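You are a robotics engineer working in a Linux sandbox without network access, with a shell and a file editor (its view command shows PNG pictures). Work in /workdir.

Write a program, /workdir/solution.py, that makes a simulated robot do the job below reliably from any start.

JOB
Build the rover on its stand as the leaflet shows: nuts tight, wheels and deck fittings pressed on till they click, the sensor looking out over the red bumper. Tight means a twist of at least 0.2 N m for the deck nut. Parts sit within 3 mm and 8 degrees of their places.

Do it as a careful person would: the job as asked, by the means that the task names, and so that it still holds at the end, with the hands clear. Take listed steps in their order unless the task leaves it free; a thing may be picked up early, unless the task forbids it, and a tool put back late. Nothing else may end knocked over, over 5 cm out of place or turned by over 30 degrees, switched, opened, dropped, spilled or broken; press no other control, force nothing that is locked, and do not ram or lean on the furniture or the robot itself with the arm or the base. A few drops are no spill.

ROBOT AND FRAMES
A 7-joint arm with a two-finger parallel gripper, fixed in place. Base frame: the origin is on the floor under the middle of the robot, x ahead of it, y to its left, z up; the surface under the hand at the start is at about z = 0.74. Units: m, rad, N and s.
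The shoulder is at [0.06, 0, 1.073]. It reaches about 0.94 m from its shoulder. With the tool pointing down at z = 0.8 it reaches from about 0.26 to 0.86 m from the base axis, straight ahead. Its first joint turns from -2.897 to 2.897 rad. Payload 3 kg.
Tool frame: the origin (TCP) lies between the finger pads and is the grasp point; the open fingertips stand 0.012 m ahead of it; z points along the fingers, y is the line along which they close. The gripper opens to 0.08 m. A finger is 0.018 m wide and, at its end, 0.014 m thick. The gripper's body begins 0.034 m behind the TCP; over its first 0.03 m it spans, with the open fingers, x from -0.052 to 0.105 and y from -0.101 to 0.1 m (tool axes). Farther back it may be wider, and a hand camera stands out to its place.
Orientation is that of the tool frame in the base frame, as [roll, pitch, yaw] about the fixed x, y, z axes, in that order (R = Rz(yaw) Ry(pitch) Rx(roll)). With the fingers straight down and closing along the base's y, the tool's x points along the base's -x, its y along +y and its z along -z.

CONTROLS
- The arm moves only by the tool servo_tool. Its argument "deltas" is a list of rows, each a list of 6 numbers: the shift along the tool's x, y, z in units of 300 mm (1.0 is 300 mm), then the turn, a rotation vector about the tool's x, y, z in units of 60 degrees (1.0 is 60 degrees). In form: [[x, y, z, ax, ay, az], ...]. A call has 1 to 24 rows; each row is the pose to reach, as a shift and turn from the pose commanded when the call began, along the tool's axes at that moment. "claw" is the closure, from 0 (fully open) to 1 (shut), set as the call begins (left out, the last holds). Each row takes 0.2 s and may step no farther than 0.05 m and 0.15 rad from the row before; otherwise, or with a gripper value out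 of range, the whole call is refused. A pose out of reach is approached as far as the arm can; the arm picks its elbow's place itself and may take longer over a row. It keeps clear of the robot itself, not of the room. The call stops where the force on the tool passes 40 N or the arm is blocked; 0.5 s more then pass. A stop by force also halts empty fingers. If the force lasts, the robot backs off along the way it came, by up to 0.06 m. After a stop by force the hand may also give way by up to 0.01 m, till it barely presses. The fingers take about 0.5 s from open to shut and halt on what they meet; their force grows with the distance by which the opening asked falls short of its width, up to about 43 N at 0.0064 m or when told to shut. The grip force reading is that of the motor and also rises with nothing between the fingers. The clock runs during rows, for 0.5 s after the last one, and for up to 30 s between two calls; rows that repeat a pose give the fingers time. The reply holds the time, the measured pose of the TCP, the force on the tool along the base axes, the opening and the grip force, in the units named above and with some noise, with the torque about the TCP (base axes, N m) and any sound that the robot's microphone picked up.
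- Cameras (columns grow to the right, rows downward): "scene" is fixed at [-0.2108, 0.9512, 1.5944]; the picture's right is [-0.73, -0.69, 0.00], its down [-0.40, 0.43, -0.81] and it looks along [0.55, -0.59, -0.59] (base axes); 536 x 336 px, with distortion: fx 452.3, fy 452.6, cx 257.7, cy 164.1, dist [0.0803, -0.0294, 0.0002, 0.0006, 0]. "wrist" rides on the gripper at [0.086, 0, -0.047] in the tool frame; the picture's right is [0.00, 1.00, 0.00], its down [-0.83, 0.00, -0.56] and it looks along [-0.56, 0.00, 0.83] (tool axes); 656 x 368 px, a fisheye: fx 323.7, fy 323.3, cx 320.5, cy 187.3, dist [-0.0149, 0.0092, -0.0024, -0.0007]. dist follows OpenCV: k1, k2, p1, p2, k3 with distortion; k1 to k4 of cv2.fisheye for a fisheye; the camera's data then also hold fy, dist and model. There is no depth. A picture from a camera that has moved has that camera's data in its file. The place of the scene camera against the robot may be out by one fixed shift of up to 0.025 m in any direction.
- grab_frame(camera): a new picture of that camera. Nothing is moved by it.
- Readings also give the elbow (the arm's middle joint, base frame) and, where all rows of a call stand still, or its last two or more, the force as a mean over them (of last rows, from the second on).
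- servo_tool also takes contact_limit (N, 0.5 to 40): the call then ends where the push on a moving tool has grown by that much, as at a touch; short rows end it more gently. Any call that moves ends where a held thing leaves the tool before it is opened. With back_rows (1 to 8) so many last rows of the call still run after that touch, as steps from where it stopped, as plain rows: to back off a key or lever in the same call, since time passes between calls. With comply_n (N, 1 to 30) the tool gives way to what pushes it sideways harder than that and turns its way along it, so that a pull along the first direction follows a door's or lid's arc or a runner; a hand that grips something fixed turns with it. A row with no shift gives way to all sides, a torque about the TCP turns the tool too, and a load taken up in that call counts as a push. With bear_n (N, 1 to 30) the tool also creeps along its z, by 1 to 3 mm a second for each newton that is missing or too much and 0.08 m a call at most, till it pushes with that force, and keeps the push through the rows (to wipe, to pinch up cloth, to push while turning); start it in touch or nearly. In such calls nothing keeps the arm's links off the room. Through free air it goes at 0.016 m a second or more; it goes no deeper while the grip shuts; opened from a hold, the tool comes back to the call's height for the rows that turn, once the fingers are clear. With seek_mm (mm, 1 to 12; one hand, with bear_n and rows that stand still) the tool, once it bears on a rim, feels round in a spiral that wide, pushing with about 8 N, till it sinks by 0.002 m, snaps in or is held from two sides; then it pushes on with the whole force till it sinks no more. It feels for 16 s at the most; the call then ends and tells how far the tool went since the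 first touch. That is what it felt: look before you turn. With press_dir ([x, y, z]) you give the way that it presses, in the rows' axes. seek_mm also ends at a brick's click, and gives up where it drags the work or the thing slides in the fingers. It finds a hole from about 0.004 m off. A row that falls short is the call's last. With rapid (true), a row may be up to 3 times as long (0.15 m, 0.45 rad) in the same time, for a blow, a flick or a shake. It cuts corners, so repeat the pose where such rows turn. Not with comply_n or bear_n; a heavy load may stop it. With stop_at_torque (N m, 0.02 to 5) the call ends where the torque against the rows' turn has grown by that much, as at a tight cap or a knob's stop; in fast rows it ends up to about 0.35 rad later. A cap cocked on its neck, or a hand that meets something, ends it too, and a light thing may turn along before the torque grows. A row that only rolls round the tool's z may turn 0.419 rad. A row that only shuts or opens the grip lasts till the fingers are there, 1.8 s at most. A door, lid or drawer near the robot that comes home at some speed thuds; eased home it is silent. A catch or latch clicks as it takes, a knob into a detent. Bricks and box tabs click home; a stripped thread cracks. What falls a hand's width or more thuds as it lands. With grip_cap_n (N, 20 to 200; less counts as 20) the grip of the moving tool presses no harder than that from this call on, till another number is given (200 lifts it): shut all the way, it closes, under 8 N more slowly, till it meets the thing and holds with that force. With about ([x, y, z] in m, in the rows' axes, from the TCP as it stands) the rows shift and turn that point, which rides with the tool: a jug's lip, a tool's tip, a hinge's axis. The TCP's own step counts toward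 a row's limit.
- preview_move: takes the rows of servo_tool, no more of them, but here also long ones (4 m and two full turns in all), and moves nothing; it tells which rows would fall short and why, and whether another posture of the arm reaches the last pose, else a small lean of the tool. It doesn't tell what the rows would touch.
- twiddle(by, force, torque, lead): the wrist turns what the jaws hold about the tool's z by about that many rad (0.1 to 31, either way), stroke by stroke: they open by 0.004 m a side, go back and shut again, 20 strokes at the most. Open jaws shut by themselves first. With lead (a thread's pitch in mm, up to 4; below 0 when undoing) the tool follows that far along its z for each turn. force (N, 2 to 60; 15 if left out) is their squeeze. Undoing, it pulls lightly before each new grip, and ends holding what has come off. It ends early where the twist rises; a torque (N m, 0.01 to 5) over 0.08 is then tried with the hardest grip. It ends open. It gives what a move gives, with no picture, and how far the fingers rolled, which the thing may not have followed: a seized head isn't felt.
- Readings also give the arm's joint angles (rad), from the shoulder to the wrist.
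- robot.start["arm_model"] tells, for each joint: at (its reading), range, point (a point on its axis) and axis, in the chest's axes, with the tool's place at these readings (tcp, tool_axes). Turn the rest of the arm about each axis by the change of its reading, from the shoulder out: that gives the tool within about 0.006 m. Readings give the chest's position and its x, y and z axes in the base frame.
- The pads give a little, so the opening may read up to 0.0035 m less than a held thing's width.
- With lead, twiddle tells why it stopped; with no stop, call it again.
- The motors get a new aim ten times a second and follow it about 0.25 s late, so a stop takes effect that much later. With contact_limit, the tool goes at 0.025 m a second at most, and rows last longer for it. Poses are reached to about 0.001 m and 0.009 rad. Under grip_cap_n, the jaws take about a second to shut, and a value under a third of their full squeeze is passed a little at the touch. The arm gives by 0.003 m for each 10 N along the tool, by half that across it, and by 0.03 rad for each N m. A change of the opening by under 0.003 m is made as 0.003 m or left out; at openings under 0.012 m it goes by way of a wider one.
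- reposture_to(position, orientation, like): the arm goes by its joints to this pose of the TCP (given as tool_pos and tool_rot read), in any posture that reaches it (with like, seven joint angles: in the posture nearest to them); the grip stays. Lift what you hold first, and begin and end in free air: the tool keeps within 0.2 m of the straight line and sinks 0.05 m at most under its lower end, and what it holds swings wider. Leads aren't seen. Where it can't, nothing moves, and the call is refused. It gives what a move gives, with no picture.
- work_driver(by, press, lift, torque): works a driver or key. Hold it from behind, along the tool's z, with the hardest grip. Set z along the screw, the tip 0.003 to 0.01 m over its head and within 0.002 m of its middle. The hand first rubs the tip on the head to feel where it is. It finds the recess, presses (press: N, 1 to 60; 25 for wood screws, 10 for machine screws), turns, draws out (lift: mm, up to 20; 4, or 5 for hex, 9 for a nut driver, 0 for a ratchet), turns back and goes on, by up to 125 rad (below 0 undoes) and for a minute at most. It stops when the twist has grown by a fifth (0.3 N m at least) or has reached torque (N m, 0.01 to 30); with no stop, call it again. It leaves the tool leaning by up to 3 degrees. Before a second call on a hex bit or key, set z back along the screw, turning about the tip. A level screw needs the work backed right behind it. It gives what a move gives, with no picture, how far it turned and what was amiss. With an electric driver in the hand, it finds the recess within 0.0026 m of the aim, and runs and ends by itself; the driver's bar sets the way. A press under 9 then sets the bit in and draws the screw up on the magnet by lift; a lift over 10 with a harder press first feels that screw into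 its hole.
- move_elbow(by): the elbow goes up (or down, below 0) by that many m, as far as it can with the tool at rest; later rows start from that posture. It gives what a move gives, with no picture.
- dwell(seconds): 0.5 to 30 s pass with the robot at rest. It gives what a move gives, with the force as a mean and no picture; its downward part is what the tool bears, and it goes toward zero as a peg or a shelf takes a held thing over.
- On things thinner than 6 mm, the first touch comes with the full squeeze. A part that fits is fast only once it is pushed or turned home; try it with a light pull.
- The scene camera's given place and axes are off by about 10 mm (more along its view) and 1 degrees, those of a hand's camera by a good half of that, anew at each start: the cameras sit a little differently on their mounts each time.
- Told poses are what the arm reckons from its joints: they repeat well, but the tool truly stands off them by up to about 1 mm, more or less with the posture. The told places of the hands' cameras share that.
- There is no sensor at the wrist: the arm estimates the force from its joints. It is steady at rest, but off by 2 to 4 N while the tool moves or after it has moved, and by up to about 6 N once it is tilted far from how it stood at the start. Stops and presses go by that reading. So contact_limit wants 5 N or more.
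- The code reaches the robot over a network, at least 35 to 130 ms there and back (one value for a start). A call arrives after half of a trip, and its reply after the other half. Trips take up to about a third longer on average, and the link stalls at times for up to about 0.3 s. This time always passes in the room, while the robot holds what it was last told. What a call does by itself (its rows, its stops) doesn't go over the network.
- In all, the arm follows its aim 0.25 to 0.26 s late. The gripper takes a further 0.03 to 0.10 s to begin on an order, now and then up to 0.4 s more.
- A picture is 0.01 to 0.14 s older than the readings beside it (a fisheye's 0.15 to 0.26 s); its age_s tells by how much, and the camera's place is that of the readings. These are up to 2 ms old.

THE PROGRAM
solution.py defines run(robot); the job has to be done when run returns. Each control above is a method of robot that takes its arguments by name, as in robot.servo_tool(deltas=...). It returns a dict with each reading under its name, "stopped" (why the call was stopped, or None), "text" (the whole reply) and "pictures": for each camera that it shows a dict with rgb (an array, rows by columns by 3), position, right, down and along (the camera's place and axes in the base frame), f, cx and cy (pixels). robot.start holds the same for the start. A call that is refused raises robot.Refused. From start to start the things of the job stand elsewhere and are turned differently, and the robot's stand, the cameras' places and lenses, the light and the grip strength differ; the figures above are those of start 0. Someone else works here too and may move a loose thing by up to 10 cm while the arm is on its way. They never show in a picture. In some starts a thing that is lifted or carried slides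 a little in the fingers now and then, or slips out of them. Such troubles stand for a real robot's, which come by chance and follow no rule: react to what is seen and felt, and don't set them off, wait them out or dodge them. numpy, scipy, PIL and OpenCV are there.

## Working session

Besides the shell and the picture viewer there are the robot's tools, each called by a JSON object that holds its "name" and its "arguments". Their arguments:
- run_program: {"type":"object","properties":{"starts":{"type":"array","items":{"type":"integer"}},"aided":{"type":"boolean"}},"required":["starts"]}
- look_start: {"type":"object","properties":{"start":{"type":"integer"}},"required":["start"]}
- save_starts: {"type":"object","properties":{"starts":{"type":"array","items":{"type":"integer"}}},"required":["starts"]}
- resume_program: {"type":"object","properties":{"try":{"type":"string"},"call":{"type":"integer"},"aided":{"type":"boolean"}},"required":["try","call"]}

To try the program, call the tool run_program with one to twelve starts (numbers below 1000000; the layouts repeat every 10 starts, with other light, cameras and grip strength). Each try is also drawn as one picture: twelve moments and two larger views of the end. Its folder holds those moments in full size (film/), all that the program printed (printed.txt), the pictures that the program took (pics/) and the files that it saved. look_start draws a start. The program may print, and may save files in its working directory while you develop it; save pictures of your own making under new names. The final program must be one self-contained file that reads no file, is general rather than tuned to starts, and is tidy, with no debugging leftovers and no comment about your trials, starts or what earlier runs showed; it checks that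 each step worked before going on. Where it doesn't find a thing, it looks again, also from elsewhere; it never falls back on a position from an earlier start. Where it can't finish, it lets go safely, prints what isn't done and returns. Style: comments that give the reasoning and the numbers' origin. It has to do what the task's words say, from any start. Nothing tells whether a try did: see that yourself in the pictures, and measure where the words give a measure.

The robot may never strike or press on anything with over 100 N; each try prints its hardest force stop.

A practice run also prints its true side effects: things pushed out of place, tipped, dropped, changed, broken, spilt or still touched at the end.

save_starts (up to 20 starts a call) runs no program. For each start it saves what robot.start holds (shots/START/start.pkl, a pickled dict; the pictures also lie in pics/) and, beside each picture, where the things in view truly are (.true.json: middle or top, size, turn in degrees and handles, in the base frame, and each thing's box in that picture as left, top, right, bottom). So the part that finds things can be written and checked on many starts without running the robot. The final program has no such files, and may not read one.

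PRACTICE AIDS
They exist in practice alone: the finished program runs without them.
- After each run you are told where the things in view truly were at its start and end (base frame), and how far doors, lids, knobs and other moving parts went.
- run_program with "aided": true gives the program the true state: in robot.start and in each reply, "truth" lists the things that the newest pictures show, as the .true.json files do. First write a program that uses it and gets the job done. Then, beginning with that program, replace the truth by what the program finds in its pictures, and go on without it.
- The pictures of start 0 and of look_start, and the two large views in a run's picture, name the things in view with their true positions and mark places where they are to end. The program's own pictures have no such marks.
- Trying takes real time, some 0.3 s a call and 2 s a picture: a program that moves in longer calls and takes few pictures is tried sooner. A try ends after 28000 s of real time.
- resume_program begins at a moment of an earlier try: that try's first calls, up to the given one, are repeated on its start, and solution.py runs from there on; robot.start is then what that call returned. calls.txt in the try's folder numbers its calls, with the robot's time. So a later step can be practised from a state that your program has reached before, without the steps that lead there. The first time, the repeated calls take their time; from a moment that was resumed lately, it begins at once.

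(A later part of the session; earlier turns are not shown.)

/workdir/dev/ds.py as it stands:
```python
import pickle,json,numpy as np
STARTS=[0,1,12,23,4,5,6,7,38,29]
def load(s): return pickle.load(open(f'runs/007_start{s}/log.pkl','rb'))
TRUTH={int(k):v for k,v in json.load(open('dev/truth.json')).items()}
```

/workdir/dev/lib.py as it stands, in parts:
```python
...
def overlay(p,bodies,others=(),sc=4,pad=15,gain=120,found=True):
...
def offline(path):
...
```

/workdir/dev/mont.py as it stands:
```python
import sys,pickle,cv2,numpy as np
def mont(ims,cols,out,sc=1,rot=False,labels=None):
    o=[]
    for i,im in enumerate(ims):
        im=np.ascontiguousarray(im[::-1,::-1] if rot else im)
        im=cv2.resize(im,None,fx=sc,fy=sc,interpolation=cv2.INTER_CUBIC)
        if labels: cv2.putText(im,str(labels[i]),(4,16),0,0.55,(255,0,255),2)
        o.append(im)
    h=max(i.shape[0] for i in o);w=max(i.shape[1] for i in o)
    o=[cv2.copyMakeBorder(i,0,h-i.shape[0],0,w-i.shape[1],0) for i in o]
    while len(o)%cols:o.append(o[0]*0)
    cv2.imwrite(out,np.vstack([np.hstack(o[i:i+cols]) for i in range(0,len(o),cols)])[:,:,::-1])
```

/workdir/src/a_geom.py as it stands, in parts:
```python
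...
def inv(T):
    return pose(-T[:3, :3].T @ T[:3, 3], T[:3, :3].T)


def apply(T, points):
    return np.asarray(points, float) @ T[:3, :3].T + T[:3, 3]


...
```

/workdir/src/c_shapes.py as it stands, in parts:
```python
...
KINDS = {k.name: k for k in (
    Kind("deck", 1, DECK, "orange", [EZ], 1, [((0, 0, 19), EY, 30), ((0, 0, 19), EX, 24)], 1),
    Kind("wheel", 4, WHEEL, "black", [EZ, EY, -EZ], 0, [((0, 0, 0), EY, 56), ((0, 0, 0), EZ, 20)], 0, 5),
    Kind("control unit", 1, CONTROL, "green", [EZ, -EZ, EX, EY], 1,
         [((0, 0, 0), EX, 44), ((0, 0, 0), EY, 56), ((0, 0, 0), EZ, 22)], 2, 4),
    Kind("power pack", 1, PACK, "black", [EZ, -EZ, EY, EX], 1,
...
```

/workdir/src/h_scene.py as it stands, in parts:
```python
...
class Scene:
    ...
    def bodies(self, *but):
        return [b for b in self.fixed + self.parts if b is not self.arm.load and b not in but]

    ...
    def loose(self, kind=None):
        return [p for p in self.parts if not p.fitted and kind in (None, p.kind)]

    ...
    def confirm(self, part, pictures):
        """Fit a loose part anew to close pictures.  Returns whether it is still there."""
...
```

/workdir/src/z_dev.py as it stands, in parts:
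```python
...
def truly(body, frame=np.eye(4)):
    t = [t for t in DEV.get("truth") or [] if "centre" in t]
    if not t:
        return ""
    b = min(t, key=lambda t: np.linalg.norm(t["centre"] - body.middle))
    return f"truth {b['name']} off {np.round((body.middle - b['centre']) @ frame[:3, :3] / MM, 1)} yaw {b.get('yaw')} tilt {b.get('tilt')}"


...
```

View /workdir/v/a.png

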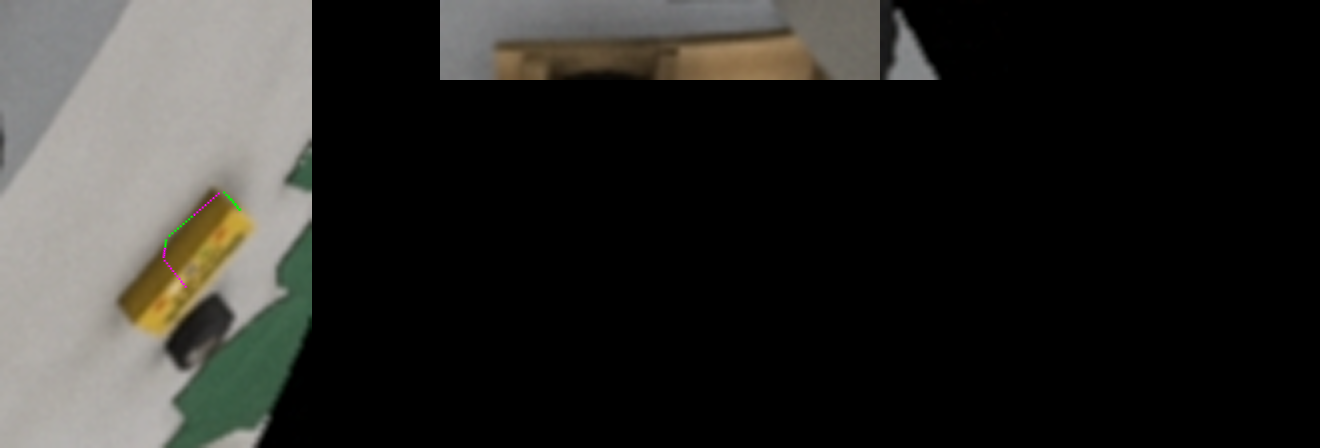

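```bash
cd /workdir; export OMP_NUM_THREADS=1; cat > dev/t62.py <<'E'
exec(open('dev/lib.py').read())
import collections
W=collections.defaultdict(list); ext=[]
for d in sorted(glob.glob('runs/026_*')):
    s=sorted(glob.glob(d+'/s0*.pkl'))[0]
    job=offline(s); sc=job.scene
    for p in sc.parts: W[p.kind.name].append(round(float(p.weight))); ext.append(apply(inv(sc.chassis.T),p.middle))
for k,v in W.items(): print(k,sorted(v))
ext=np.array(ext); print(ext.min(0),ext.max(0))
job=offline('runs/026_start50322/p0091.pkl'); sc=job.scene
m=min(sc.loose(KINDS['motor']),key=lambda p:np.linalg.norm(p.middle-[0.1459,0.5559,0.75]))
a=overlay(job.pic,[m],sc.bodies(m),sc=6); print(truly(m))
sc.confirm(m,[job.pic]); b=overlay(job.pic,[m],sc.bodies(m),sc=6)
mont([a,b],2,'v/a.png')
E
python3 dev/t62.py; grep -h "confirm motor" runs/026_*/log.txt | sed 's/.*truth drive motor off//' | head -100 | tr '\n' ';' | cut -c1-4000
```

```text
deck [425, 548, 549, 555, 563, 563, 564, 574, 587, 606, 614, 632]
wheel [56, 58, 62, 63, 80, 92, 93, 98, 98, 100, 105, 107, 109, 111, 111, 113, 113, 114, 115, 115, 119, 121, 123, 124, 124, 124, 126, 126, 126, 126, 127, 128, 128, 129, 130, 132, 132, 135, 135, 138, 139, 141, 141, 149, 151, 154, 156, 158]
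control unit [74, 153, 155, 291, 294, 317, 349, 357, 374, 401, 470, 476]
power pack [139, 162, 178, 181, 182, 223, 266, 275, 288, 344, 358, 385]
motor [99, 103, 117, 123, 132, 137, 137, 148, 152, 153, 155, 157, 158, 160, 160, 162, 163, 164, 169, 169, 170, 174, 177, 179, 186, 187, 196, 197, 200, 200, 203, 206, 207, 208, 208, 209, 210, 214, 216, 218, 221, 226, 226, 227, 235, 236, 236, 241]
nut [34, 34, 38, 49, 50, 50, 50, 50, 51, 54, 54, 54, 54, 57, 65, 74, 89, 93, 94, 96, 98, 98, 102, 106]
beacon [23, 25, 25, 25, 26, 26, 28, 28, 29, 30, 31, 31, 31, 31, 32, 33, 33, 42, 42, 42, 42, 44, 48, 55]
sensor [58, 65, 65, 72, 99, 101, 113, 115, 116, 127, 140, 153]
spacer [10, 22, 23, 28, 30, 32, 34, 35, 37, 38, 38, 40, 41, 42, 44, 48, 51, 57, 60, 62, 63, 64, 73, 74]
[-0.234 -0.46  -0.047] [ 0.208  0.461 -0.021]
truth drive motor off [ 0.9 -0.1  0.5] yaw 89.0 tilt 90
[91 t0 c1] confirm motor [0.52, 0.3] 0.7272 [-1.42  1.2  -0.07] [ 0.    0.04 -0.49] truth drive motor off [-0.3 -1.4  0.4] yaw 89.0 tilt 90
 [-0.2  0.5  0.3] yaw 8.0 tilt 90; [-0.2  1.   0.2] yaw -139.0 tilt 90; [ 0.8 -0.2  0.4] yaw 67.0 tilt 90; [-0.3 -0.3  0.4] yaw 90.0 tilt 90; [0.5 0.8 0.2] yaw -120.0 tilt 90; [-0.2  1.   0.3] yaw -121.0 tilt 90; [0.7 0.8 0.2] yaw -121.0 tilt 90; [-0.7  0.4  0.3] yaw 4.0 tilt 90; [-0.6  0.3  0.3] yaw 19.0 tilt 90; [-1.   0.2  0.4] yaw 172.0 tilt 90; [-0.9  0.9  0.4] yaw 173.0 tilt 90; [-0.4  0.1  0.4] yaw -179.0 tilt 90; [-1.5 -0.4  0.4] yaw 40.0 tilt 90; [-2.2 -1.3  0.5] yaw 31.0 tilt 90; [-1.2 -1.4  0.8] yaw -130.0 tilt 90; [-1.1 -0.8  0.4] yaw -118.0 tilt 90; [-1.4 -0.6  0.6] yaw -135.0 tilt 90; [-1.4  0.1  0.4] yaw -120.0 tilt 90; [0.2 0.1 0.4] yaw 8.0 tilt 90; [-0.2  0.5  0.3] yaw -139.0 tilt 90; [ 0.9 -0.3  0.3] yaw 67.0 tilt 90; [-0.3 -1.4  0.4] yaw 89.0 tilt 90; [0.2 0.4 0.5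] yaw -120.0 tilt 90; [0.8 0.6 0.3] yaw -120.0 tilt 90; [0.4 0.  0.5] yaw -120.0 tilt 90; [ 0.3 -0.5  0.4] yaw -121.0 tilt 90; [ 0.6 -0.3  0.4] yaw -121.0 tilt 90; [0.3 0.1 0.5] yaw -120.0 tilt 90; [0.3 0.  0.4] yaw -120.0 tilt 90; [0.4 0.2 0.4] yaw -121.0 tilt 90; [0.4 0.3 0.4] yaw -121.0 tilt 90; [0.3 0.3 0.4] yaw -121.0 tilt 90; [0.5 0.5 0.4] yaw -121.0 tilt 90; [ 0.1 -0.   0.3] yaw -122.0 tilt 90; [0.5 0.  0.2] yaw -122.0 tilt 90; [-0.   0.4  0.3] yaw -122.0 tilt 90; [0.1 0.7 0.3] yaw -122.0 tilt 90; [-0.4  0.3  0.2] yaw -122.0 tilt 90; [-0.2  0.2  0.1] yaw -122.0 tilt 90; [ 0.5 -0.2  0.2] yaw -121.0 tilt 90; [ 0.9 -0.1  0.1] yaw -121.0 tilt 90; [-0.   0.7 -0.1] yaw -122.0 tilt 90; [ 0.5  0.7 -0.2] yaw -122.0 tilt 90; [ 0.3 -0.1 -0.1] yaw -122.0 tilt 90; [ 0.5  0.1 -0.1] yaw -122.0 tilt 90; [ 0.   0.2 -0. ] yaw -121.0 tilt 90; [0.3 0.2 0. ] yaw -121.0 tilt 90; [-0.2  0.6  0.1] yaw -121.0 tilt 90; [0.3 0.5 0.1] yaw -121.0 tilt 90; [-0.3  0.5  0.1] yaw -122.0 tilt 90; [0.1 0.7 0.1] yaw -122.0 tilt 90; [ 0.3  0.5 -0.3] yaw -123.0 tilt 90; [ 1.1  0.7 -0.3] yaw -123.0 tilt 90; [ 0.1 -0.4  0.3] yaw -47.0 tilt 90; [-0.1 -0.1  0.2] yaw -47.0 tilt 90; [ 0.4 -0.   0. ] yaw -47.0 tilt 90; [0.5 0.  0.4] yaw -47.0 tilt 90; [0.2 0.1 0.4] yaw -47.0 tilt 90; [0.4 0.1 0.3] yaw -47.0 tilt 90; [0.5 0.1 0.4] yaw -47.0 tilt 90; [0.4 0.4 0.4] yaw -47.0 tilt 90; [ 0.1 -0.5  0.3] yaw -47.0 tilt 90; [ 0.3 -0.3  0.3] yaw -47.0 tilt 90; [0.1 0.4 0.3] yaw -48.0 tilt 90; [0.2 0.6 0.3] yaw -48.0 tilt 90; [ 0.5 -0.1  0.3] yaw -49.0 tilt 90; [0.6 0.2 0.3] yaw -49.0 tilt 90; [-0.  -0.3  0.4] yaw -49.0 tilt 90; [ 0.  -0.2  0.3] yaw -49.0 tilt 90; [-0.2  0.3  0.2] yaw -49.0 tilt 90; [-0.   0.4  0.1] yaw -49.0 tilt 90; [ 0.2 -0.1  0.5] yaw -49.0 tilt 90; [0.1 0.5 0.4] yaw -49.0 tilt 90; [0.1 0.3 0.3] yaw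 -48.0 tilt 90; [0.7 0.  0.3] yaw -48.0 tilt 90; [0.1 0.1 0.3] yaw -48.0 tilt 90; [0.4 0.3 0.3] yaw -48.0 tilt 90; [-0.1 -0.1  0.5] yaw -49.0 tilt 90; [0.  0.  0.4] yaw -49.0 tilt 90; [0.1 0.  0.4] yaw -49.0 tilt 90; [0.3 0.1 0.4] yaw -49.0 tilt 90; [0.6 0.5 0.4] yaw -45.0 tilt 90; [0.3 0.5 0.3] yaw -45.0 tilt 90; [0.6 0.5 0.2] yaw -45.0 tilt 90; [0.4 0.1 0.1] yaw -45.0 tilt 90; [ 0.6 -0.   0. ] yaw -45.0 tilt 90; [-1.7  0.5  0.4] yaw 45.0 tilt 90; [-1.6  0.4  0.4] yaw -149.0 tilt 90; [-1.6  0.9  0.5] yaw -154.0 tilt 90; [-1.6  0.4  0.4] yaw 42.0 tilt 90; [-1.1  0.8  0.6] yaw -154.0 tilt 90; [-1.2  1.1  0.3] yaw -141.0 tilt 90; [-1.7  0.5  0.4] yaw 42.0 tilt 90; [-2.2  0.4  0.5] yaw 60.0 tilt 90; [ 0.4 -0.2  0.5] yaw -160.0 tilt 90; [ 0.3 -0.6  0.4] yaw -110.0 tilt 90; [ 0.9 -0.7  0.3] yaw 20.0 tilt 90; [ 0.6 -0.6  0.5] yaw 30.0 tilt 90; [ 0.2 -0.9  0.4] yaw 66.0 tilt 90; [-0.  -0.9  0.5] yaw 60.0 tilt 90;
```

View /workdir/v/a.png

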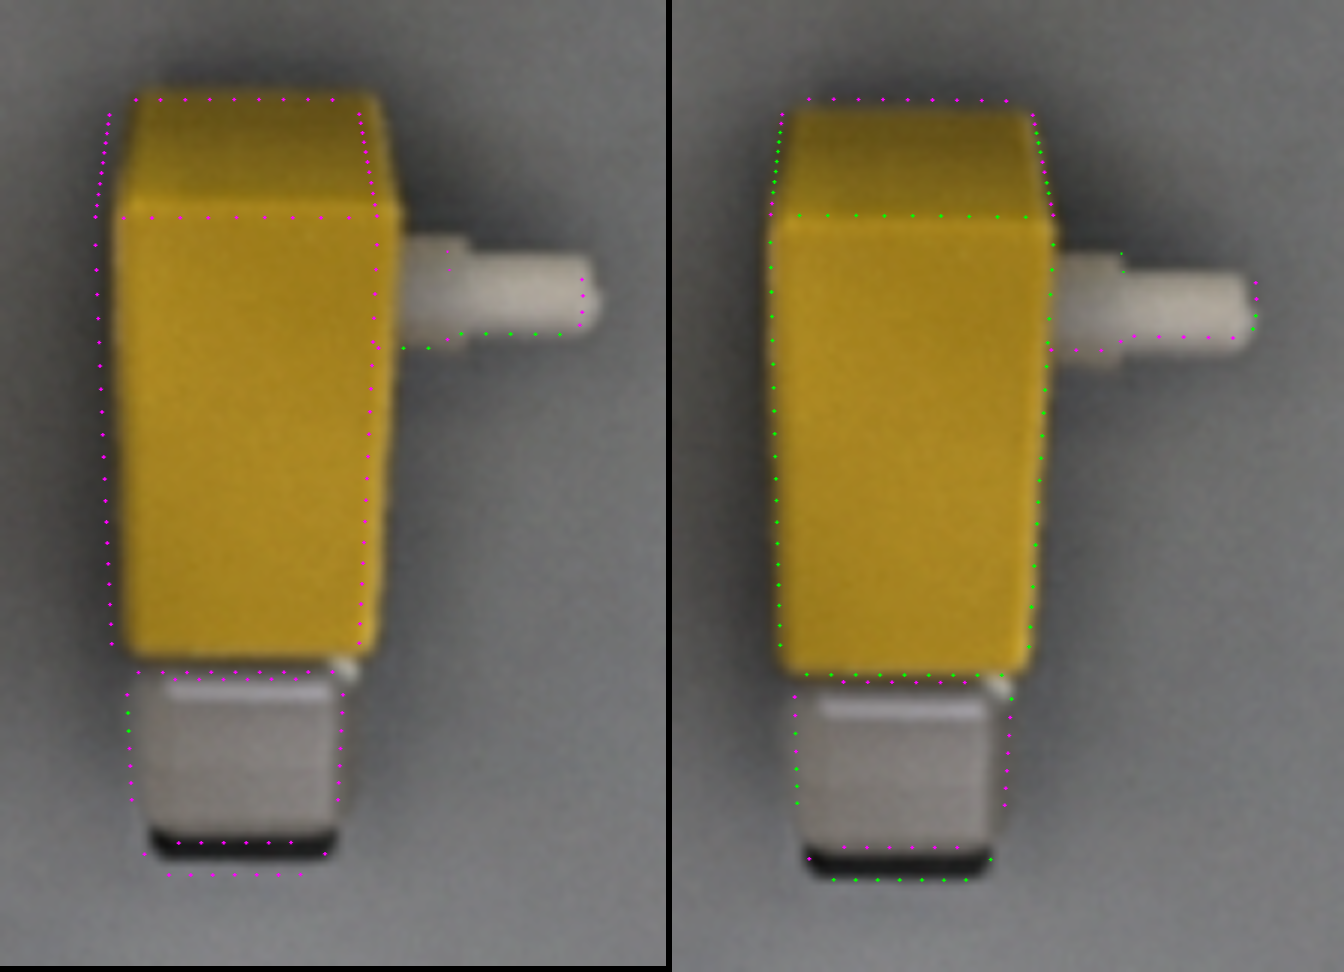

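```bash
cd /workdir; cat src/d_picture.py
```

```text
# ---------------------------------------------------------------------------
# Pictures, and fitting the shapes' edges to them
# ---------------------------------------------------------------------------
# Rows: brightness (played down, since shadows change it), red-green, yellow-blue.
OPPONENT = np.array([[0.33, 0.33, 0.33], [0.7, -0.7, 0.0], [0.4, 0.4, -0.8]], np.float32)

PALE = RGB.min(1) > 0.9  # the whites and greys


class Picture:
    def __init__(self, data, mount=np.eye(4), hand=()):
        self.focal = np.array([data["f"], data["fy"]])
        self.centre = np.array([data["cx"], data["cy"]])
        self.dist, self.fisheye = np.array(data["dist"], float), data["model"] == "fisheye"
        self.told = frame(data["along"], data["right"], data["position"])
        self.T, self.hand = self.told @ mount, list(hand)
        rgb = data["rgb"].astype(np.float32)
        self.size = np.array(rgb.shape[1::-1])
        # The grey table fills most of any picture: its colour gives the cast and the exposure.
        sample = rgb[::4, ::4].reshape(-1, 3)
        grey = (np.ptp(sample, axis=1) < 0.3 * sample.max(1)) & (sample.max(1) > 45)
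        self.rgb = rgb / np.median(sample[grey] if grey.any() else sample + 1, 0).astype(np.float32)
        self.channels = self.rgb @ OPPONENT.T

    def labels(self):
        return paints(self)

    @property
    def eye(self):
        return self.T[:3, 3]

    def project(self, points):
        p = (points - self.eye) @ self.T[:3, :3]
        r, k = np.maximum(np.hypot(p[..., 0], p[..., 1]), 1e-9), self.dist
        if self.fisheye:
            a = np.minimum(np.arctan2(r, p[..., 2]), 1.4)
            a = a * np.polyval([k[3], k[2], k[1], k[0], 1], a * a)
        else:
            a = np.minimum(r / np.maximum(p[..., 2], 1e-6), 1.3)
            a = a * np.polyval([k[4], k[1], k[0], 1], a * a)
        return self.centre + self.focal * p[..., :2] * (a / r)[..., None]

    def rays(self, pixels):
        n = ((np.asarray(pixels, float) - self.centre) / self.focal).reshape(-1, 1, 2)
        undo = cv2.fisheye.undistortPoints if self.fisheye else cv2.undistortPoints
        n = undo(n, np.eye(3), self.dist).reshape(-1, 2)
        return unit(np.c_[n, np.ones(len(n))] @ self.T[:3, :3].T)

    def on_plane(self, pixels, z):
        d = self.rays(pixels)
        return self.eye + d * ((z - self.eye[2]) / np.minimum(d[:, 2:], -0.05))

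    def inside(self, pixels, border=4):
        # The fisheye's image circle ends 1.08 rad off its axis.
        lit = np.linalg.norm((pixels - self.centre) / self.focal, axis=-1) < 1.03
        return lit & (pixels >= border).all(-1) & (pixels < self.size - 1 - border).all(-1)


def sample(image, pixels):
    flat = pixels.reshape(-1, 2).astype(np.float32)
    grid = np.resize(flat, (len(flat) // 512 + 1, 512, 2))
    values = cv2.remap(image, grid, None, cv2.INTER_LINEAR, borderMode=cv2.BORDER_REPLICATE)
    return values.reshape(-1, *image.shape[2:])[:len(flat)].reshape(pixels.shape[:-1] + image.shape[2:])


class Edges:
    """The edges of one body that a picture should show, with the change of colour across each."""

    def __init__(self, picture, body, others):
        self.picture, self.body = picture, body
        sharp, true, along, solid = body.shape.outline(apply(inv(body.T), picture.eye))
        points, along = apply(body.T, sharp), along @ body.T[:3, :3].T
        pixels = picture.project(points)
        tangent = picture.project(points + MM * along) - pixels
        length = np.linalg.norm(tangent, axis=1)
        span = np.linalg.norm(points - picture.eye, axis=1)
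        keep = picture.inside(pixels) & (length * span > 0.3 * MM * picture.focal[0])
        self.points = true[keep]
        self.normal = unit(tangent[keep]) @ [[0, 1], [-1, 0]]
        if not keep.any():
            return
        # Rays close by and a blur's width off, on both sides, tell what meets at the edge.
        probes = pixels[keep] + np.array([-2.6, -0.4, 0.4, 2.6])[:, None, None] * self.normal
        hits = cast([body] + list(others) + picture.hand, picture.eye, picture.rays(probes))
        depth, colour, normal, owner = (h.reshape(4, keep.sum(), *h.shape[1:]) for h in hits)
        own = ((owner[1:3, :, 0] == 0) & (owner[1:3, :, 1] == solid[keep])).any(0)
        seen = own & (depth[1:3].min(0) > span[keep] - 2 * MM) & (colour != COLOUR["hand"]).all(0)
        # Upright faces get less light, and so does what lies behind an edge.
        shade = 0.72 + 0.28 * normal[..., 2]
        shade *= np.where(depth > span[keep] + 3.5 * MM, np.where(colour == 0, 0.92, 0.72), 1)
        expected = RGB[colour] * shade[..., None] @ OPPONENT.T
        change = expected[2] - expected[1]
        size = np.linalg.norm(change, axis=1)
        crowd = np.linalg.norm(expected[[0, 3]] - expected[[1, 2]], axis=2).sum(0)
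        weight = np.minimum(size / 0.4, 1) / (1 + (3 * crowd / (size + 1e-6)) ** 2)
        weight *= np.minimum(length[keep] * body.shape.step / MM / 3, 1)  # points 3 px apart count fully
        seen &= (size > 0.08) & (weight > 0.03)
        self.points, self.normal, self.change, self.weight = \
            self.points[seen], self.normal[seen], unit(change[seen]), weight[seen]
        # Close to the hand, in its shadow, white may as well look darker than grey.
        self.either = (PALE[colour[1:3]].all(0) & (span[keep] < 0.2))[seen]

    def pixels(self):
        return self.picture.project(apply(self.body.T, self.points))

    def search(self, reach):
        """Find each edge within reach (px) of where it is expected."""
        steps = np.arange(-2 * int(reach + 2.5), 2 * int(reach + 2.5) + 1) / 2
        start = self.pixels()
        line = start[:, None] + steps[:, None] * self.normal[:, None]
        side = (self.normal @ [[0, 1], [-1, 0]])[:, None]
        profile = sum(sample(self.picture.channels, line + k * side) for k in (-1, 0, 1)) / 3
        value = np.einsum("nsc,nc->ns", profile, self.change)
        slope = (value[:, 3:-1] - value[:, 1:-3] + value[:, 4:] - value[:, :-4]) / 3
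        slope[self.either] = np.abs(slope[self.either])
        left, peak, right, at = slope[:, :-2], slope[:, 1:-1], slope[:, 2:], steps[3:-3]
        merit = np.where((peak >= left) & (peak > right), peak, 0) * np.exp(-(at / reach) ** 2)
        i, j = np.arange(len(merit)), merit.argmax(1)
        left, peak, right = left[i, j], peak[i, j], right[i, j]
        offset = at[j] + np.clip(0.25 * (right - left) / np.maximum(2 * peak - left - right, 1e-6), -0.5, 0.5)
        self.found = start + offset[:, None] * self.normal
        # The grain makes slopes of about 0.01 a pixel.
        self.strength = np.clip((peak - 0.012) / 0.04, 0, 1) * (merit[i, j] > 0)

    def misfit(self):
        return ((self.found - self.pixels()) * self.normal).sum(1)

    def jacobian(self, T):
        """Pixels along the normal for a twist of the body, given in the frame T."""
        points = apply(self.body.T, self.points)
        shifted = self.picture.project(points + 1e-5 * T[:3, :3].T[:, None]) - self.picture.project(points)
        slope = (shifted * self.normal).sum(2).T / 1e-5
        return np.hstack([slope, np.cross(apply(inv(T), points), slope)])


def twist(x):
    return pose(x[:3]) @ turn(x[3:])


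def agreement(edges):
    """The share of the expected edges that the pictures show in place, and their total weight."""
    total = sum(e.weight.sum() for e in edges)
    met = sum((e.weight * e.strength * np.exp(-(e.misfit() / 1.3) ** 2)).sum() for e in edges)
    return met / max(total, 1e-6), total


def fit(body, pictures, others, slack, axes=None, reaches=(6, 4, 3, 2, 2)):
    """Move the body so that its edges meet those of the pictures.

    slack holds how far it may be expected to shift along and turn about the three
    axes (default: the base's), about its middle.  Returns the agreement and its weight."""
    home = body.T
    F = pose(body.middle, None if axes is None else axes[:3, :3])
    x = np.zeros(6)
    for k, reach in enumerate(reaches):
        if k in (0, len(reaches) - 3):
            edges = [e for e in (Edges(p, body, others) for p in pictures) if len(e.points)]
        for e in edges:
            e.search(reach)
        for _ in range(3):
            H = np.diag(1 / np.maximum(slack, 1e-7) ** 2)
            g = -H @ x
            for e in edges:
                r, J = e.misfit(), e.jacobian(moved(F, F[:3, :3] @ x[:3]))
                w = e.weight * e.strength / (1 + (r / (0.3 * reach)) ** 2) ** 2
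                H, g = H + J.T @ (w[:, None] * J), g + J.T @ (w * r)
            x = x + np.linalg.solve(H, g)
            body.T = F @ twist(x) @ inv(F) @ home
    return agreement(edges)
```

```bash
cd /workdir; grep -n -B14 -A14 "finds no way" runs/026_start50100/log.txt | cut -c1-260 | head -90; cat runs/026_start50100/printed.txt | cut -c1-200 | tail
```

```text
264-[358 t1055 c96]    short 0.4958 [ 1.04 -0.76  0.  ] [ 0.89 -0.19  0.2 ]
265-[358 t1055 c96]    short 0.4958 [ 1.04 -0.76  0.  ] [ 0.89 -0.19  0.2 ]
266-[361 t1059 c96] == CHECKPOINT 361 beacon
267-[361 t1059 c100] MOVE beacon [0.2893 0.2387 0.7483] cost 3.9526 to [0.5518 0.3391 0.7483] [0. 1. 0.]
268-[363 t1072 c104] confirm beacon [0.83] 0.9519 [-0.5  -0.08  0.37] [-0.01  2.5   0.  ] truth beacon light off [-0.4  0.8  0.2] yaw 14.0 tilt 90
269-[365 t1077 c104] gripped beacon 0.0149 0.016 [-0.1   0.51  0.42] [-0.08 -0.19  0.06] [-3.1  0.2 -0.4] lean 10.0107
270-[367 t1092 c112]     servo_tool deltas=20 F [-2.3, 0.9, -1.8] M [-0.17, -0.33, -0.1] w 0.0149 ['out of reach, approached as far as the arm can: row 20 (row 20: joint 6, 7 at its end (1 is at the shoulder); short by 0.023 m and 0.07 rad)']
271-[367 t1092 c112] travel: fell short 0
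272-[371 t1112 c114]     servo_tool deltas=20 F [-1.9, -0.3, -0.9] M [-0.08, -0.4, -0.06] w 0.0149 ['out of reach, approached as far as the arm can: row 18 (row 18: joint 6, 7 at its end (1 is at the shoulder); short by 0.009 m and 0.122 rad)']
273-[371 t1112 c114] travel: fell short 0.92
274-[374 t1127 c116]     servo_tool deltas=20 F [-2.5, 0.0, -1.2] M [-0.11, -0.41, -0.17] w 0.0147 ['out of reach, approached as far as the arm can: row 14 (row 14: joint 7 at its end (1 is at the shoulder); short by 0.012 m and 0.122 rad)']
275-[374 t1127 c116] travel: fell short 0.98
276-[376 t1136 c117]     servo_tool deltas=20 F [-5.5, -0.2, -0.5] M [-0.09, -0.48, -0.21] w 0.0147 ["out of reach, approached as far as the arm can: row 13 (row 13: the arm can't take that pose from this posture; short by 0.003 m and 0.052 rad)"]
277-[376 t1136 c117] travel: fell short 1.08
278:[376 t1136 c117] TROUBLE the arm finds no way to get there
279-[377 t1138 c117] == CHECKPOINT 377 beacon
280-[386 t1177 c125]     servo_tool deltas=4 contact_limit=7 F [-2.5, 0.3, -0.5] M [-0.16, -0.36, -0.03] w 0.0147 ['stopped in row 3: TOUCH']
281-[386 t1177 c125] put beacon [ 0.26  0.01 -0.53] [ 0.06  0.38 -0.11]
282-[398 t1209 c129] rover 0.9455 63.4397 [0.42 0.12 0.  ] [-0.    0.   -0.44] truth rover deck off [-1.2  1.1  0.5] yaw -91.0 tilt 0
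283-[398 t1209 c132] MOVE beacon [0.2895 0.2392 0.7482] cost 3.9144 to [0.5526 0.3381 0.7483] [0. 1. 0.]
284-[401 t1227 c136] confirm beacon [0.85] 0.9596 [-5.24 -0.05 -0.12] [-0.01  0.59 -0.  ] truth beacon light off [-0.3  1.2  0.2] yaw -75.0 tilt 90
285-[402 t1229 c136] == CHECKPOINT 402 beacon
286-[402 t1229 c140] MOVE beacon [0.2907 0.2342 0.7482] cost 3.9868 to [0.3483 0.3438 0.7483] [0. 1. 0.]
287-[404 t1238 c144] confirm beacon [0.86] 0.956 [-0.15 -0.08  0.08] [-0.01  0.41  0.  ] truth beacon light off [-0.2  1.2  0.1] yaw -75.0 tilt 90
288-[406 t1244 c144] gripped beacon 0.015 0.016 [-0.47  0.13  0.14] [-0.24  0.1  -0.03] [-3.1  0.4 -1.4] lean 10.0097
289-[411 t1259 c147]     servo_tool deltas=7 contact_limit=7 F [-3.6, -2.3, 5.7] M [-0.17, -0.19, -0.05] w 0.015 ['stopped in row 6: TOUCH']
290-[411 t1259 c147] put beacon [-0.79 -0.42 -0.25] [-0.04  0.04 -0.32]
291-[415 t1263 c147] == CHECKPOINT 415 beacon
292-[415 t1263 c149] MOVE beacon [0.338  0.3498 0.7483] cost 6.0075 to [0.5029 0.3456 0.7405] [0. 0. 1.]
Trying again, because the arm finds no way to get there.
left: []
```

```bash
cd /workdir; cat src/f_arm.py
```

```text
# ---------------------------------------------------------------------------
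# The arm
# ---------------------------------------------------------------------------
class Trouble(Exception):
    """A step did not go as planned; the caller makes things safe and tries again."""


class Kinematics:
    """The arm's own model, to tell beforehand what it can reach and along which way."""

    def __init__(self, start):
        model = start["arm_model"]
        chest = pose(start["chest position"], np.array(start["chest axes"]).T)
        self.at = np.array(model["at"])
        self.low, self.high = np.array(model["range"]).T
        self.points = apply(chest, model["point"])
        self.axes = unit(np.array(model["axis"]) @ chest[:3, :3].T)
        tool = np.array(model["tool_axes"])
        self.home = chest @ frame(tool[2], tool[0], model["tcp"])
        self.shoulder = self.points[0]
        self.cross = np.cross(np.eye(3), self.axes[:, None])

    def forward(self, q):
        """Tool poses, joint points and joint axes for a batch of postures."""
        n = len(q)
        R, p = np.tile(np.eye(3), (n, 1, 1)), np.zeros((n, 3))
        points, axes = np.zeros((n, 7, 3)), np.zeros((n, 7, 3))
        a = (q - self.at)[..., None, None]
        turns = np.eye(3) + np.sin(a) * self.cross + (1 - np.cos(a)) * (self.cross @ self.cross)
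        for j in range(7):
            points[:, j], axes[:, j] = R @ self.points[j] + p, R @ self.axes[j]
            R = R @ turns[:, j]
            p = points[:, j] - R @ self.points[j]
        T = np.tile(np.eye(4), (n, 1, 1))
        T[:, :3, :3], T[:, :3, 3] = R, p
        return T @ self.home, points, axes

    def seed(self, T):
        """The plain elbow-up posture that faces each pose."""
        q = np.tile([0.0, 0.6, 0.0, 1.9, 0.0, 0.6, 0.0], (len(T), 1))
        wrist = T[:, :3, 3] - 0.2 * T[:, :3, 2] - self.shoulder
        q[:, 0] = np.arctan2(wrist[:, 1], wrist[:, 0])
        now = self.forward(q)[0]
        spin = Rotation.from_matrix(now[:, :3, :3].transpose(0, 2, 1) @ T[:, :3, :3]).as_quat()
        middle = (self.low[6] + self.high[6]) / 2
        q[:, 6] = middle + wrap(2 * np.arctan2(spin[:, 2], spin[:, 3]) - middle)
        return q

    def solve(self, T, q=None, margin=0.08):
        """Damped least squares for a batch of poses: postures, and which are reached."""
        T = np.asarray(T)
        q = self.seed(T) if q is None else np.array(np.broadcast_to(q, (len(T), 7)))
        margin = np.broadcast_to(margin, len(T))[:, None]
        low, high = self.low + margin, self.high - margin
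        low[:, 3:4] = 0.47 + 3.5 * margin  # the elbow is stretched at 0.47 rad; at 0.75 there are 7 mm to spare
        q = np.clip(q, low, high)
        miss, live = np.full(len(T), np.inf), np.arange(len(T))
        for k in range(30):
            now, points, axes = self.forward(q[live])
            spin = np.cross(now[:, :3, :3], T[live, :3, :3], axis=1).sum(2) / 2
            error = np.hstack([T[live, :3, 3] - now[:, :3, 3], 0.3 * spin])
            size = np.linalg.norm(error, axis=1) + ((now[:, :3, :3] * T[live, :3, :3]).sum((1, 2)) < 1)
            go = (size > 0.0005) & ((k < 8) | (size < 0.97 * miss[live]))
            miss[live], live = size, live[go]
            if not len(live):
                break
            J = np.concatenate([np.cross(axes, now[:, None, :3, 3] - points), 0.3 * axes], 2)[go]
            free = np.ones((len(live), 7, 1))
            for _ in range(2):  # a joint that is at its end and pushed outward sits the step out
                W = J * free
                step = (W @ np.linalg.solve(W.transpose(0, 2, 1) @ W + 0.0004 * np.eye(6), error[go, :, None]))[..., 0]
                free[((q[live] <= low[live]) & (step < 0)) | ((q[live] >= high[live]) & (step > 0))] = 0
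            step /= np.maximum(1, np.abs(step).max(1, keepdims=True) / 0.4)
            q[live] = np.clip(q[live] + step, low[live], high[live])
        return q, miss < 0.001


FAR = 0.02  # clearances beyond this are not told apart
HAND_BOXES = np.array([np.r_[s.T[:3, 3], s.half] for s in PALM.solids + FINGER.solids])


class Room:
    """Everything that the hand has to keep off."""

    def __init__(self, bodies, leaflet):
        self.leaflet = leaflet
        self.floor = 0 if leaflet else 0.27  # till the leaflet is found, the hand stays above its height
        self.clouds = [b.points for b in bodies + [leaflet] if b]
        self.balls = np.reshape([np.r_[b.middle, b.shape.radius] for b in bodies + [leaflet] if b], (-1, 4))
        self.tops = [(ball[:2], ball[3], cloud[:, 2].max()) for ball, cloud, _ in zip(self.balls, self.clouds, bodies)]

    def points(self, middle, radius, lowest, stride=1):
        close = np.linalg.norm(self.balls[:, :3] - middle, axis=1) < self.balls[:, 3] + radius + FAR
        points = np.vstack([self.clouds[i][::stride] for i in np.flatnonzero(close)] + [np.zeros((0, 3))])
        return points[points[:, 2] > lowest - FAR]

    @staticmethod
    def boxes(opening):
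        middle, half = HAND_BOXES[:, :3].copy(), HAND_BOXES[:, 3:]
        middle[len(PALM.solids):, 1] += opening / 2
        return middle, half

    @staticmethod
    def height(tool, opening=0.04):
        """How far the hand's lowest corner is above the table."""
        middle, half = Room.boxes(opening)
        x, y, z = tool[2, :3]
        return (middle @ [x, -abs(y), z] - half @ np.abs([x, y, z])).min() + tool[2, 3] - TABLE_Z

    def clearance(self, tool, opening):
        """The least distance from the hand to any thing.  The hand is alike on both sides of its y = 0."""
        middle, half = self.boxes(opening)
        for stride in (15, 1):  # a few of the points mostly show a collision already
            points = self.points(apply(tool, [0.02, 0, -0.08]), 0.17, TABLE_Z + self.height(tool), stride)
            p = tool[:3, :3].T @ (points - tool[:3, 3]).T
            p[1] = np.abs(p[1])
            p = p[:, (p[2] < 0.012 + FAR) & (p[1] < 0.102 + FAR) & (np.abs(p[0] - 0.027) < 0.079 + FAR)]
            squares = sum(np.maximum(np.abs(p[i] - middle[:, i, None]) - half[:, i, None], 0) ** 2 for i in range(3))
            if not squares.all():
                break
        return np.sqrt(squares.min(initial=FAR ** 2))

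    def load_clearance(self, body):
        points = self.points(body.middle, body.shape.radius, body.points[:, 2].min())
        points = points[np.linalg.norm(points - body.middle, axis=1) < body.shape.radius + FAR]
        return min(body.distance(points).min(), FAR) if len(points) else FAR

    def links_clear(self, joints):
        """For a batch of postures: whether wrist and forearm, 65 mm thick about their axes, pass."""
        links = np.stack([joints[:, 5], 0.6 * joints[:, 5] + 0.4 * joints[:, 3]], 1)
        clear = links[..., 2] > TABLE_Z + 0.08
        for middle, radius, top in self.tops:
            clear &= (links[..., 2] > top + 0.07) | (np.linalg.norm(links[..., :2] - middle, axis=2) > radius + 0.07)
        if self.leaflet:
            clear &= self.leaflet.distance(links) > 0.08
        return clear.all(1)


# The wrist camera in the tool frame, as far as choosing viewpoints needs it.
CAMERA = frame([-0.56, 0, 0.83], EY, (0.086, 0, -0.047))
OPEN = 0.08
CARRY = 0.028  # how far above the table a part is carried
LEVERS = np.array([0.8, 0.8, 0.5, 0.5, 0.25, 0.25, 0.15])  # how far each joint swings the hand, in m per rad


class Arm:
    def __init__(self, robot):
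        self.robot, self.reading = robot, robot.start
        self.kinematics = Kinematics(robot.start)
        self.mount = np.eye(4)
        self.load = None  # the part in the fingers ...
        self.hold = None  # ... and the tool's pose in that part's frame
        self.heard = ""
        self.failed = []  # the tool's poses in which taking a part went wrong

    @property
    def T(self):
        return pose(self.reading["tool_pos"], Rotation.from_euler("xyz", self.reading["tool_rot"]).as_matrix())

    @property
    def opening(self):
        return self.reading["grip_width"]

    @property
    def force(self):
        return np.array(self.reading["force"])

    def failed_at(self, part):
        return [tool for tool in self.failed if part.distance(tool[None, :3, 3])[0] < 0.012]

    def call(self, control, **arguments):
        try:
            self.reading = getattr(self.robot, control)(**arguments)
        except self.robot.Refused as refusal:
            raise Trouble(f"{control} was refused: {refusal}")
        self.heard += "".join(line for line in self.reading["text"].splitlines() if line.startswith("heard"))
        if self.load:
            self.load.T = self.T @ inv(self.hold)
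        return self.reading

    def rows(self, poses, **options):
        """Pass through these poses.  Returns whether the arm went all the way.

        A call's rows count from the pose last commanded, for which the measured one stands in."""
        origin = self.T
        for i in range(0, len(poses), 20):
            steps = [inv(origin) @ T for T in poses[i:i + 20]]
            deltas = [[float(v) for v in np.r_[D[:3, 3] / 0.3, rotvec(D) / (60 * DEG)]] for D in steps]
            reply = self.call("servo_tool", deltas=deltas, **options)
            if reply["stopped"] or "out of reach" in reply["text"]:
                return False
            origin = origin @ steps[-1]
        return True

    def line(self, T, step=0.02, **options):
        distance, angle = gap(self.T, T)
        n = int(max(distance / step, angle / 0.1)) + 1
        return self.rows([blend(self.T, T, k / n) for k in range(1, n + 1)], **options)

    def grip(self, opening):
        self.rows([self.T], claw=closure(opening))

    def picture(self):
        time.sleep(0.7)  # the arm settles, and the picture is up to 0.26 s old
        data = self.robot.grab_frame(camera="wrist")["pictures"]["wrist"]
        return Picture(data, self.mount, fingers(self.T, self.opening))

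    def strain(self, poses, room, bold=False):
        """A cost for each pose that grows toward the joints' ends.

        It is inf where the arm can't get with its links clear of things and, unless bold, its elbow fairly upright."""
        if not len(poses):
            return np.zeros(0)
        model = self.kinematics
        q, good = model.solve(poses, margin=0.04 if bold else 0.08)
        good &= (np.abs(q[:, 2]) < (1.5 if bold else 0.8)) & room.links_clear(model.forward(q)[1])
        excess = np.maximum([q[:, 3] - 2.75, 1.1 - q[:, 3], np.abs(q[:, 2]) - 0.3, -0.15 - q[:, 5]], 0)
        roll = q[:, 6] - (model.low[6] + model.high[6]) / 2
        return np.where(good, [8, 4, 3, 4] @ excess + roll ** 2 / 12, np.inf)

    def margin(self, T, room, openings):
        """How far the hand at T, with any of these openings, and what it holds keep off things and off the table."""
        clear = min(room.height(T) - room.floor, *(room.clearance(T, opening) for opening in openings))
        return min(clear, room.load_clearance(Body(self.load.shape, T @ inv(self.hold)))) if self.load else clear

    def passes(self, T, room, openings):
        """Whether the hand may go across at T, even if a loose thing has been moved.

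        The empty hand passes over the tallest of them (a wheel, 61 mm).  A load goes just
        over the flat ones (24 mm), so that it has not far to fall if it slips out."""
        lowest = room.height(T)
        if self.load:
            lowest = min(lowest, apply(T @ inv(self.hold), self.load.shape.points)[:, 2].min() - TABLE_Z)
        return lowest > (CARRY if self.load else 0.07) and self.margin(T, room, openings) > 0.65 * FAR

    def across(self, ends, room, openings, least):
        """Postures from above one end to above the other: no lower than `least`, nor higher than need be."""
        model = self.kinematics
        n = int(np.abs(ends[1] - ends[0]) @ LEVERS / 0.015) + 2
        seeds, index = np.linspace(*ends, n), np.arange(n)
        poses = model.forward(seeds)[0]
        a, b = poses[[0, -1], :3, 3]
        heights = np.maximum(np.linspace(a[2], b[2], n), least)
        if self.load and not least:  # the hand turns about its load, which stays over the table
            reach, angle = np.linspace(np.hypot(*a[:2]), np.hypot(*b[:2]), n), np.linspace(heading(a), heading(b), n)
            poses[:, 0, 3], poses[:, 1, 3] = reach * np.cos(angle), reach * np.sin(angle)
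            heights[1:-1] = min(a[2], b[2])
        base = np.where(index < n / 2, a[2], b[2])
        postures, blocked = seeds.copy(), np.ones(n, bool)
        for attempt in range(16):
            poses[:, 2, 3], before = (heights - 0.012 * np.abs(index - index[:, None])).max(1), poses[:, 2, 3].copy()
            new = np.flatnonzero(blocked | (poses[:, 2, 3] != before))
            # Away from the ends the arm draws back from its joints' limits, so it may not follow exactly.
            spare = 0.05 + 0.02 * np.minimum(index, index[::-1]) + 1.5 * np.maximum(poses[:, 2, 3] - base, 0)
            postures[new] = model.solve(poses[new], seeds[new], np.minimum(spare[new], 0.2))[0]
            reached, joints, _ = model.forward(postures[new])
            blocked[new] = [not (clear and self.passes(T, room, openings))
                            for T, clear in zip(reached, room.links_clear(joints))]
            if not blocked.any():
                return postures
            heights = poses[:, 2, 3] + blocked * (0.008 + 0.003 * attempt)
        return None

    def way(self, goal, room, openings, least):
        """Poses that lead up, across and down to the goal; None if there is no room."""
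        model = self.kinematics
        ends = model.solve([self.T], self.reading["joint angles"], 0.02)[0][0], model.solve([goal])[0][0]
        stops = self.across(ends, room, openings, least)
        if stops is None:
            return None
        legs = []
        for T, q, top in zip((self.T, goal), ends, model.forward(stops[[0, -1]])[0]):
            rise = np.linspace(0, max(top[2, 3] - T[2, 3], 0), 5)[1:-1]
            legs.append([q, *model.solve([moved(T, h * EZ) for h in rise], q, np.minimum(0.05 + 1.5 * rise, 0.2))[0]])
        stops = [*legs[0], *stops, *legs[1][::-1]]
        q = np.vstack([np.linspace(u, v, int(np.abs(v - u) @ LEVERS / 0.012) + 2)[1:]
                       for u, v in zip(stops, stops[1:])])
        poses = model.forward(q)[0]
        # Going up and down, the way may be nearly as narrow as it is at its ends.
        narrow = min(3 * MM, *(0.6 * self.margin(T, room, openings) - MM for T in (self.T, goal)))
        return [self.T, *poses, goal] if all(self.margin(T, room, openings) > narrow for T in poses) else None

    def travel(self, goal, room, opening=None):
        """Go to the goal, within a few mm, at 0.2 m/s or with a load at half that."""
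        options = {} if opening is None else {"claw": closure(opening)}
        openings = [self.opening] + [opening] * len(options)  # the fingers move on the way
        # The arm places its elbow itself, so it may fall short where the model would not; a higher way helps then.
        for least in (0, 0.92, 0.98, 1.08):
            way = self.way(goal, room, openings, least)
            if way:
                self.rows(thin(way, 0.022 if self.load else 0.04, 0.135), **options)
                if self.reading["stopped"]:
                    raise Trouble("the part slipped out" if "left the tool" in self.reading["text"] else
                                  "the arm was stopped on its way")
                distance, angle = gap(self.T, goal)
                if distance < 0.008 and angle < 0.05:
                    return
            note("travel: no way" if not way else "travel: fell short", least)  #D
        raise Trouble("the arm finds no way to get there")


def closure(opening):
    return float(np.clip(1 - opening / OPEN, 0, 1))


def thin(poses, step, angle):
    """As few of the poses after the first as keep the steps between them this short, and cut no corner."""
    kept = [poses[0]]
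    for last, T in zip(poses, poses[1:]):
        chord, before = T[:3, 3] - kept[-1][:3, 3], last[:3, 3] - kept[-1][:3, 3]
        if np.linalg.norm(chord) > step or gap(T, kept[-1])[1] > angle or \
                np.linalg.norm(np.cross(before, unit(chord))) > 4 * MM:
            kept.append(last)
    return kept[1:] + [poses[-1]]


def lean(T):
    """The tool's angle from straight down."""
    return np.arccos(np.clip(-T[2, 2], -1, 1))
```

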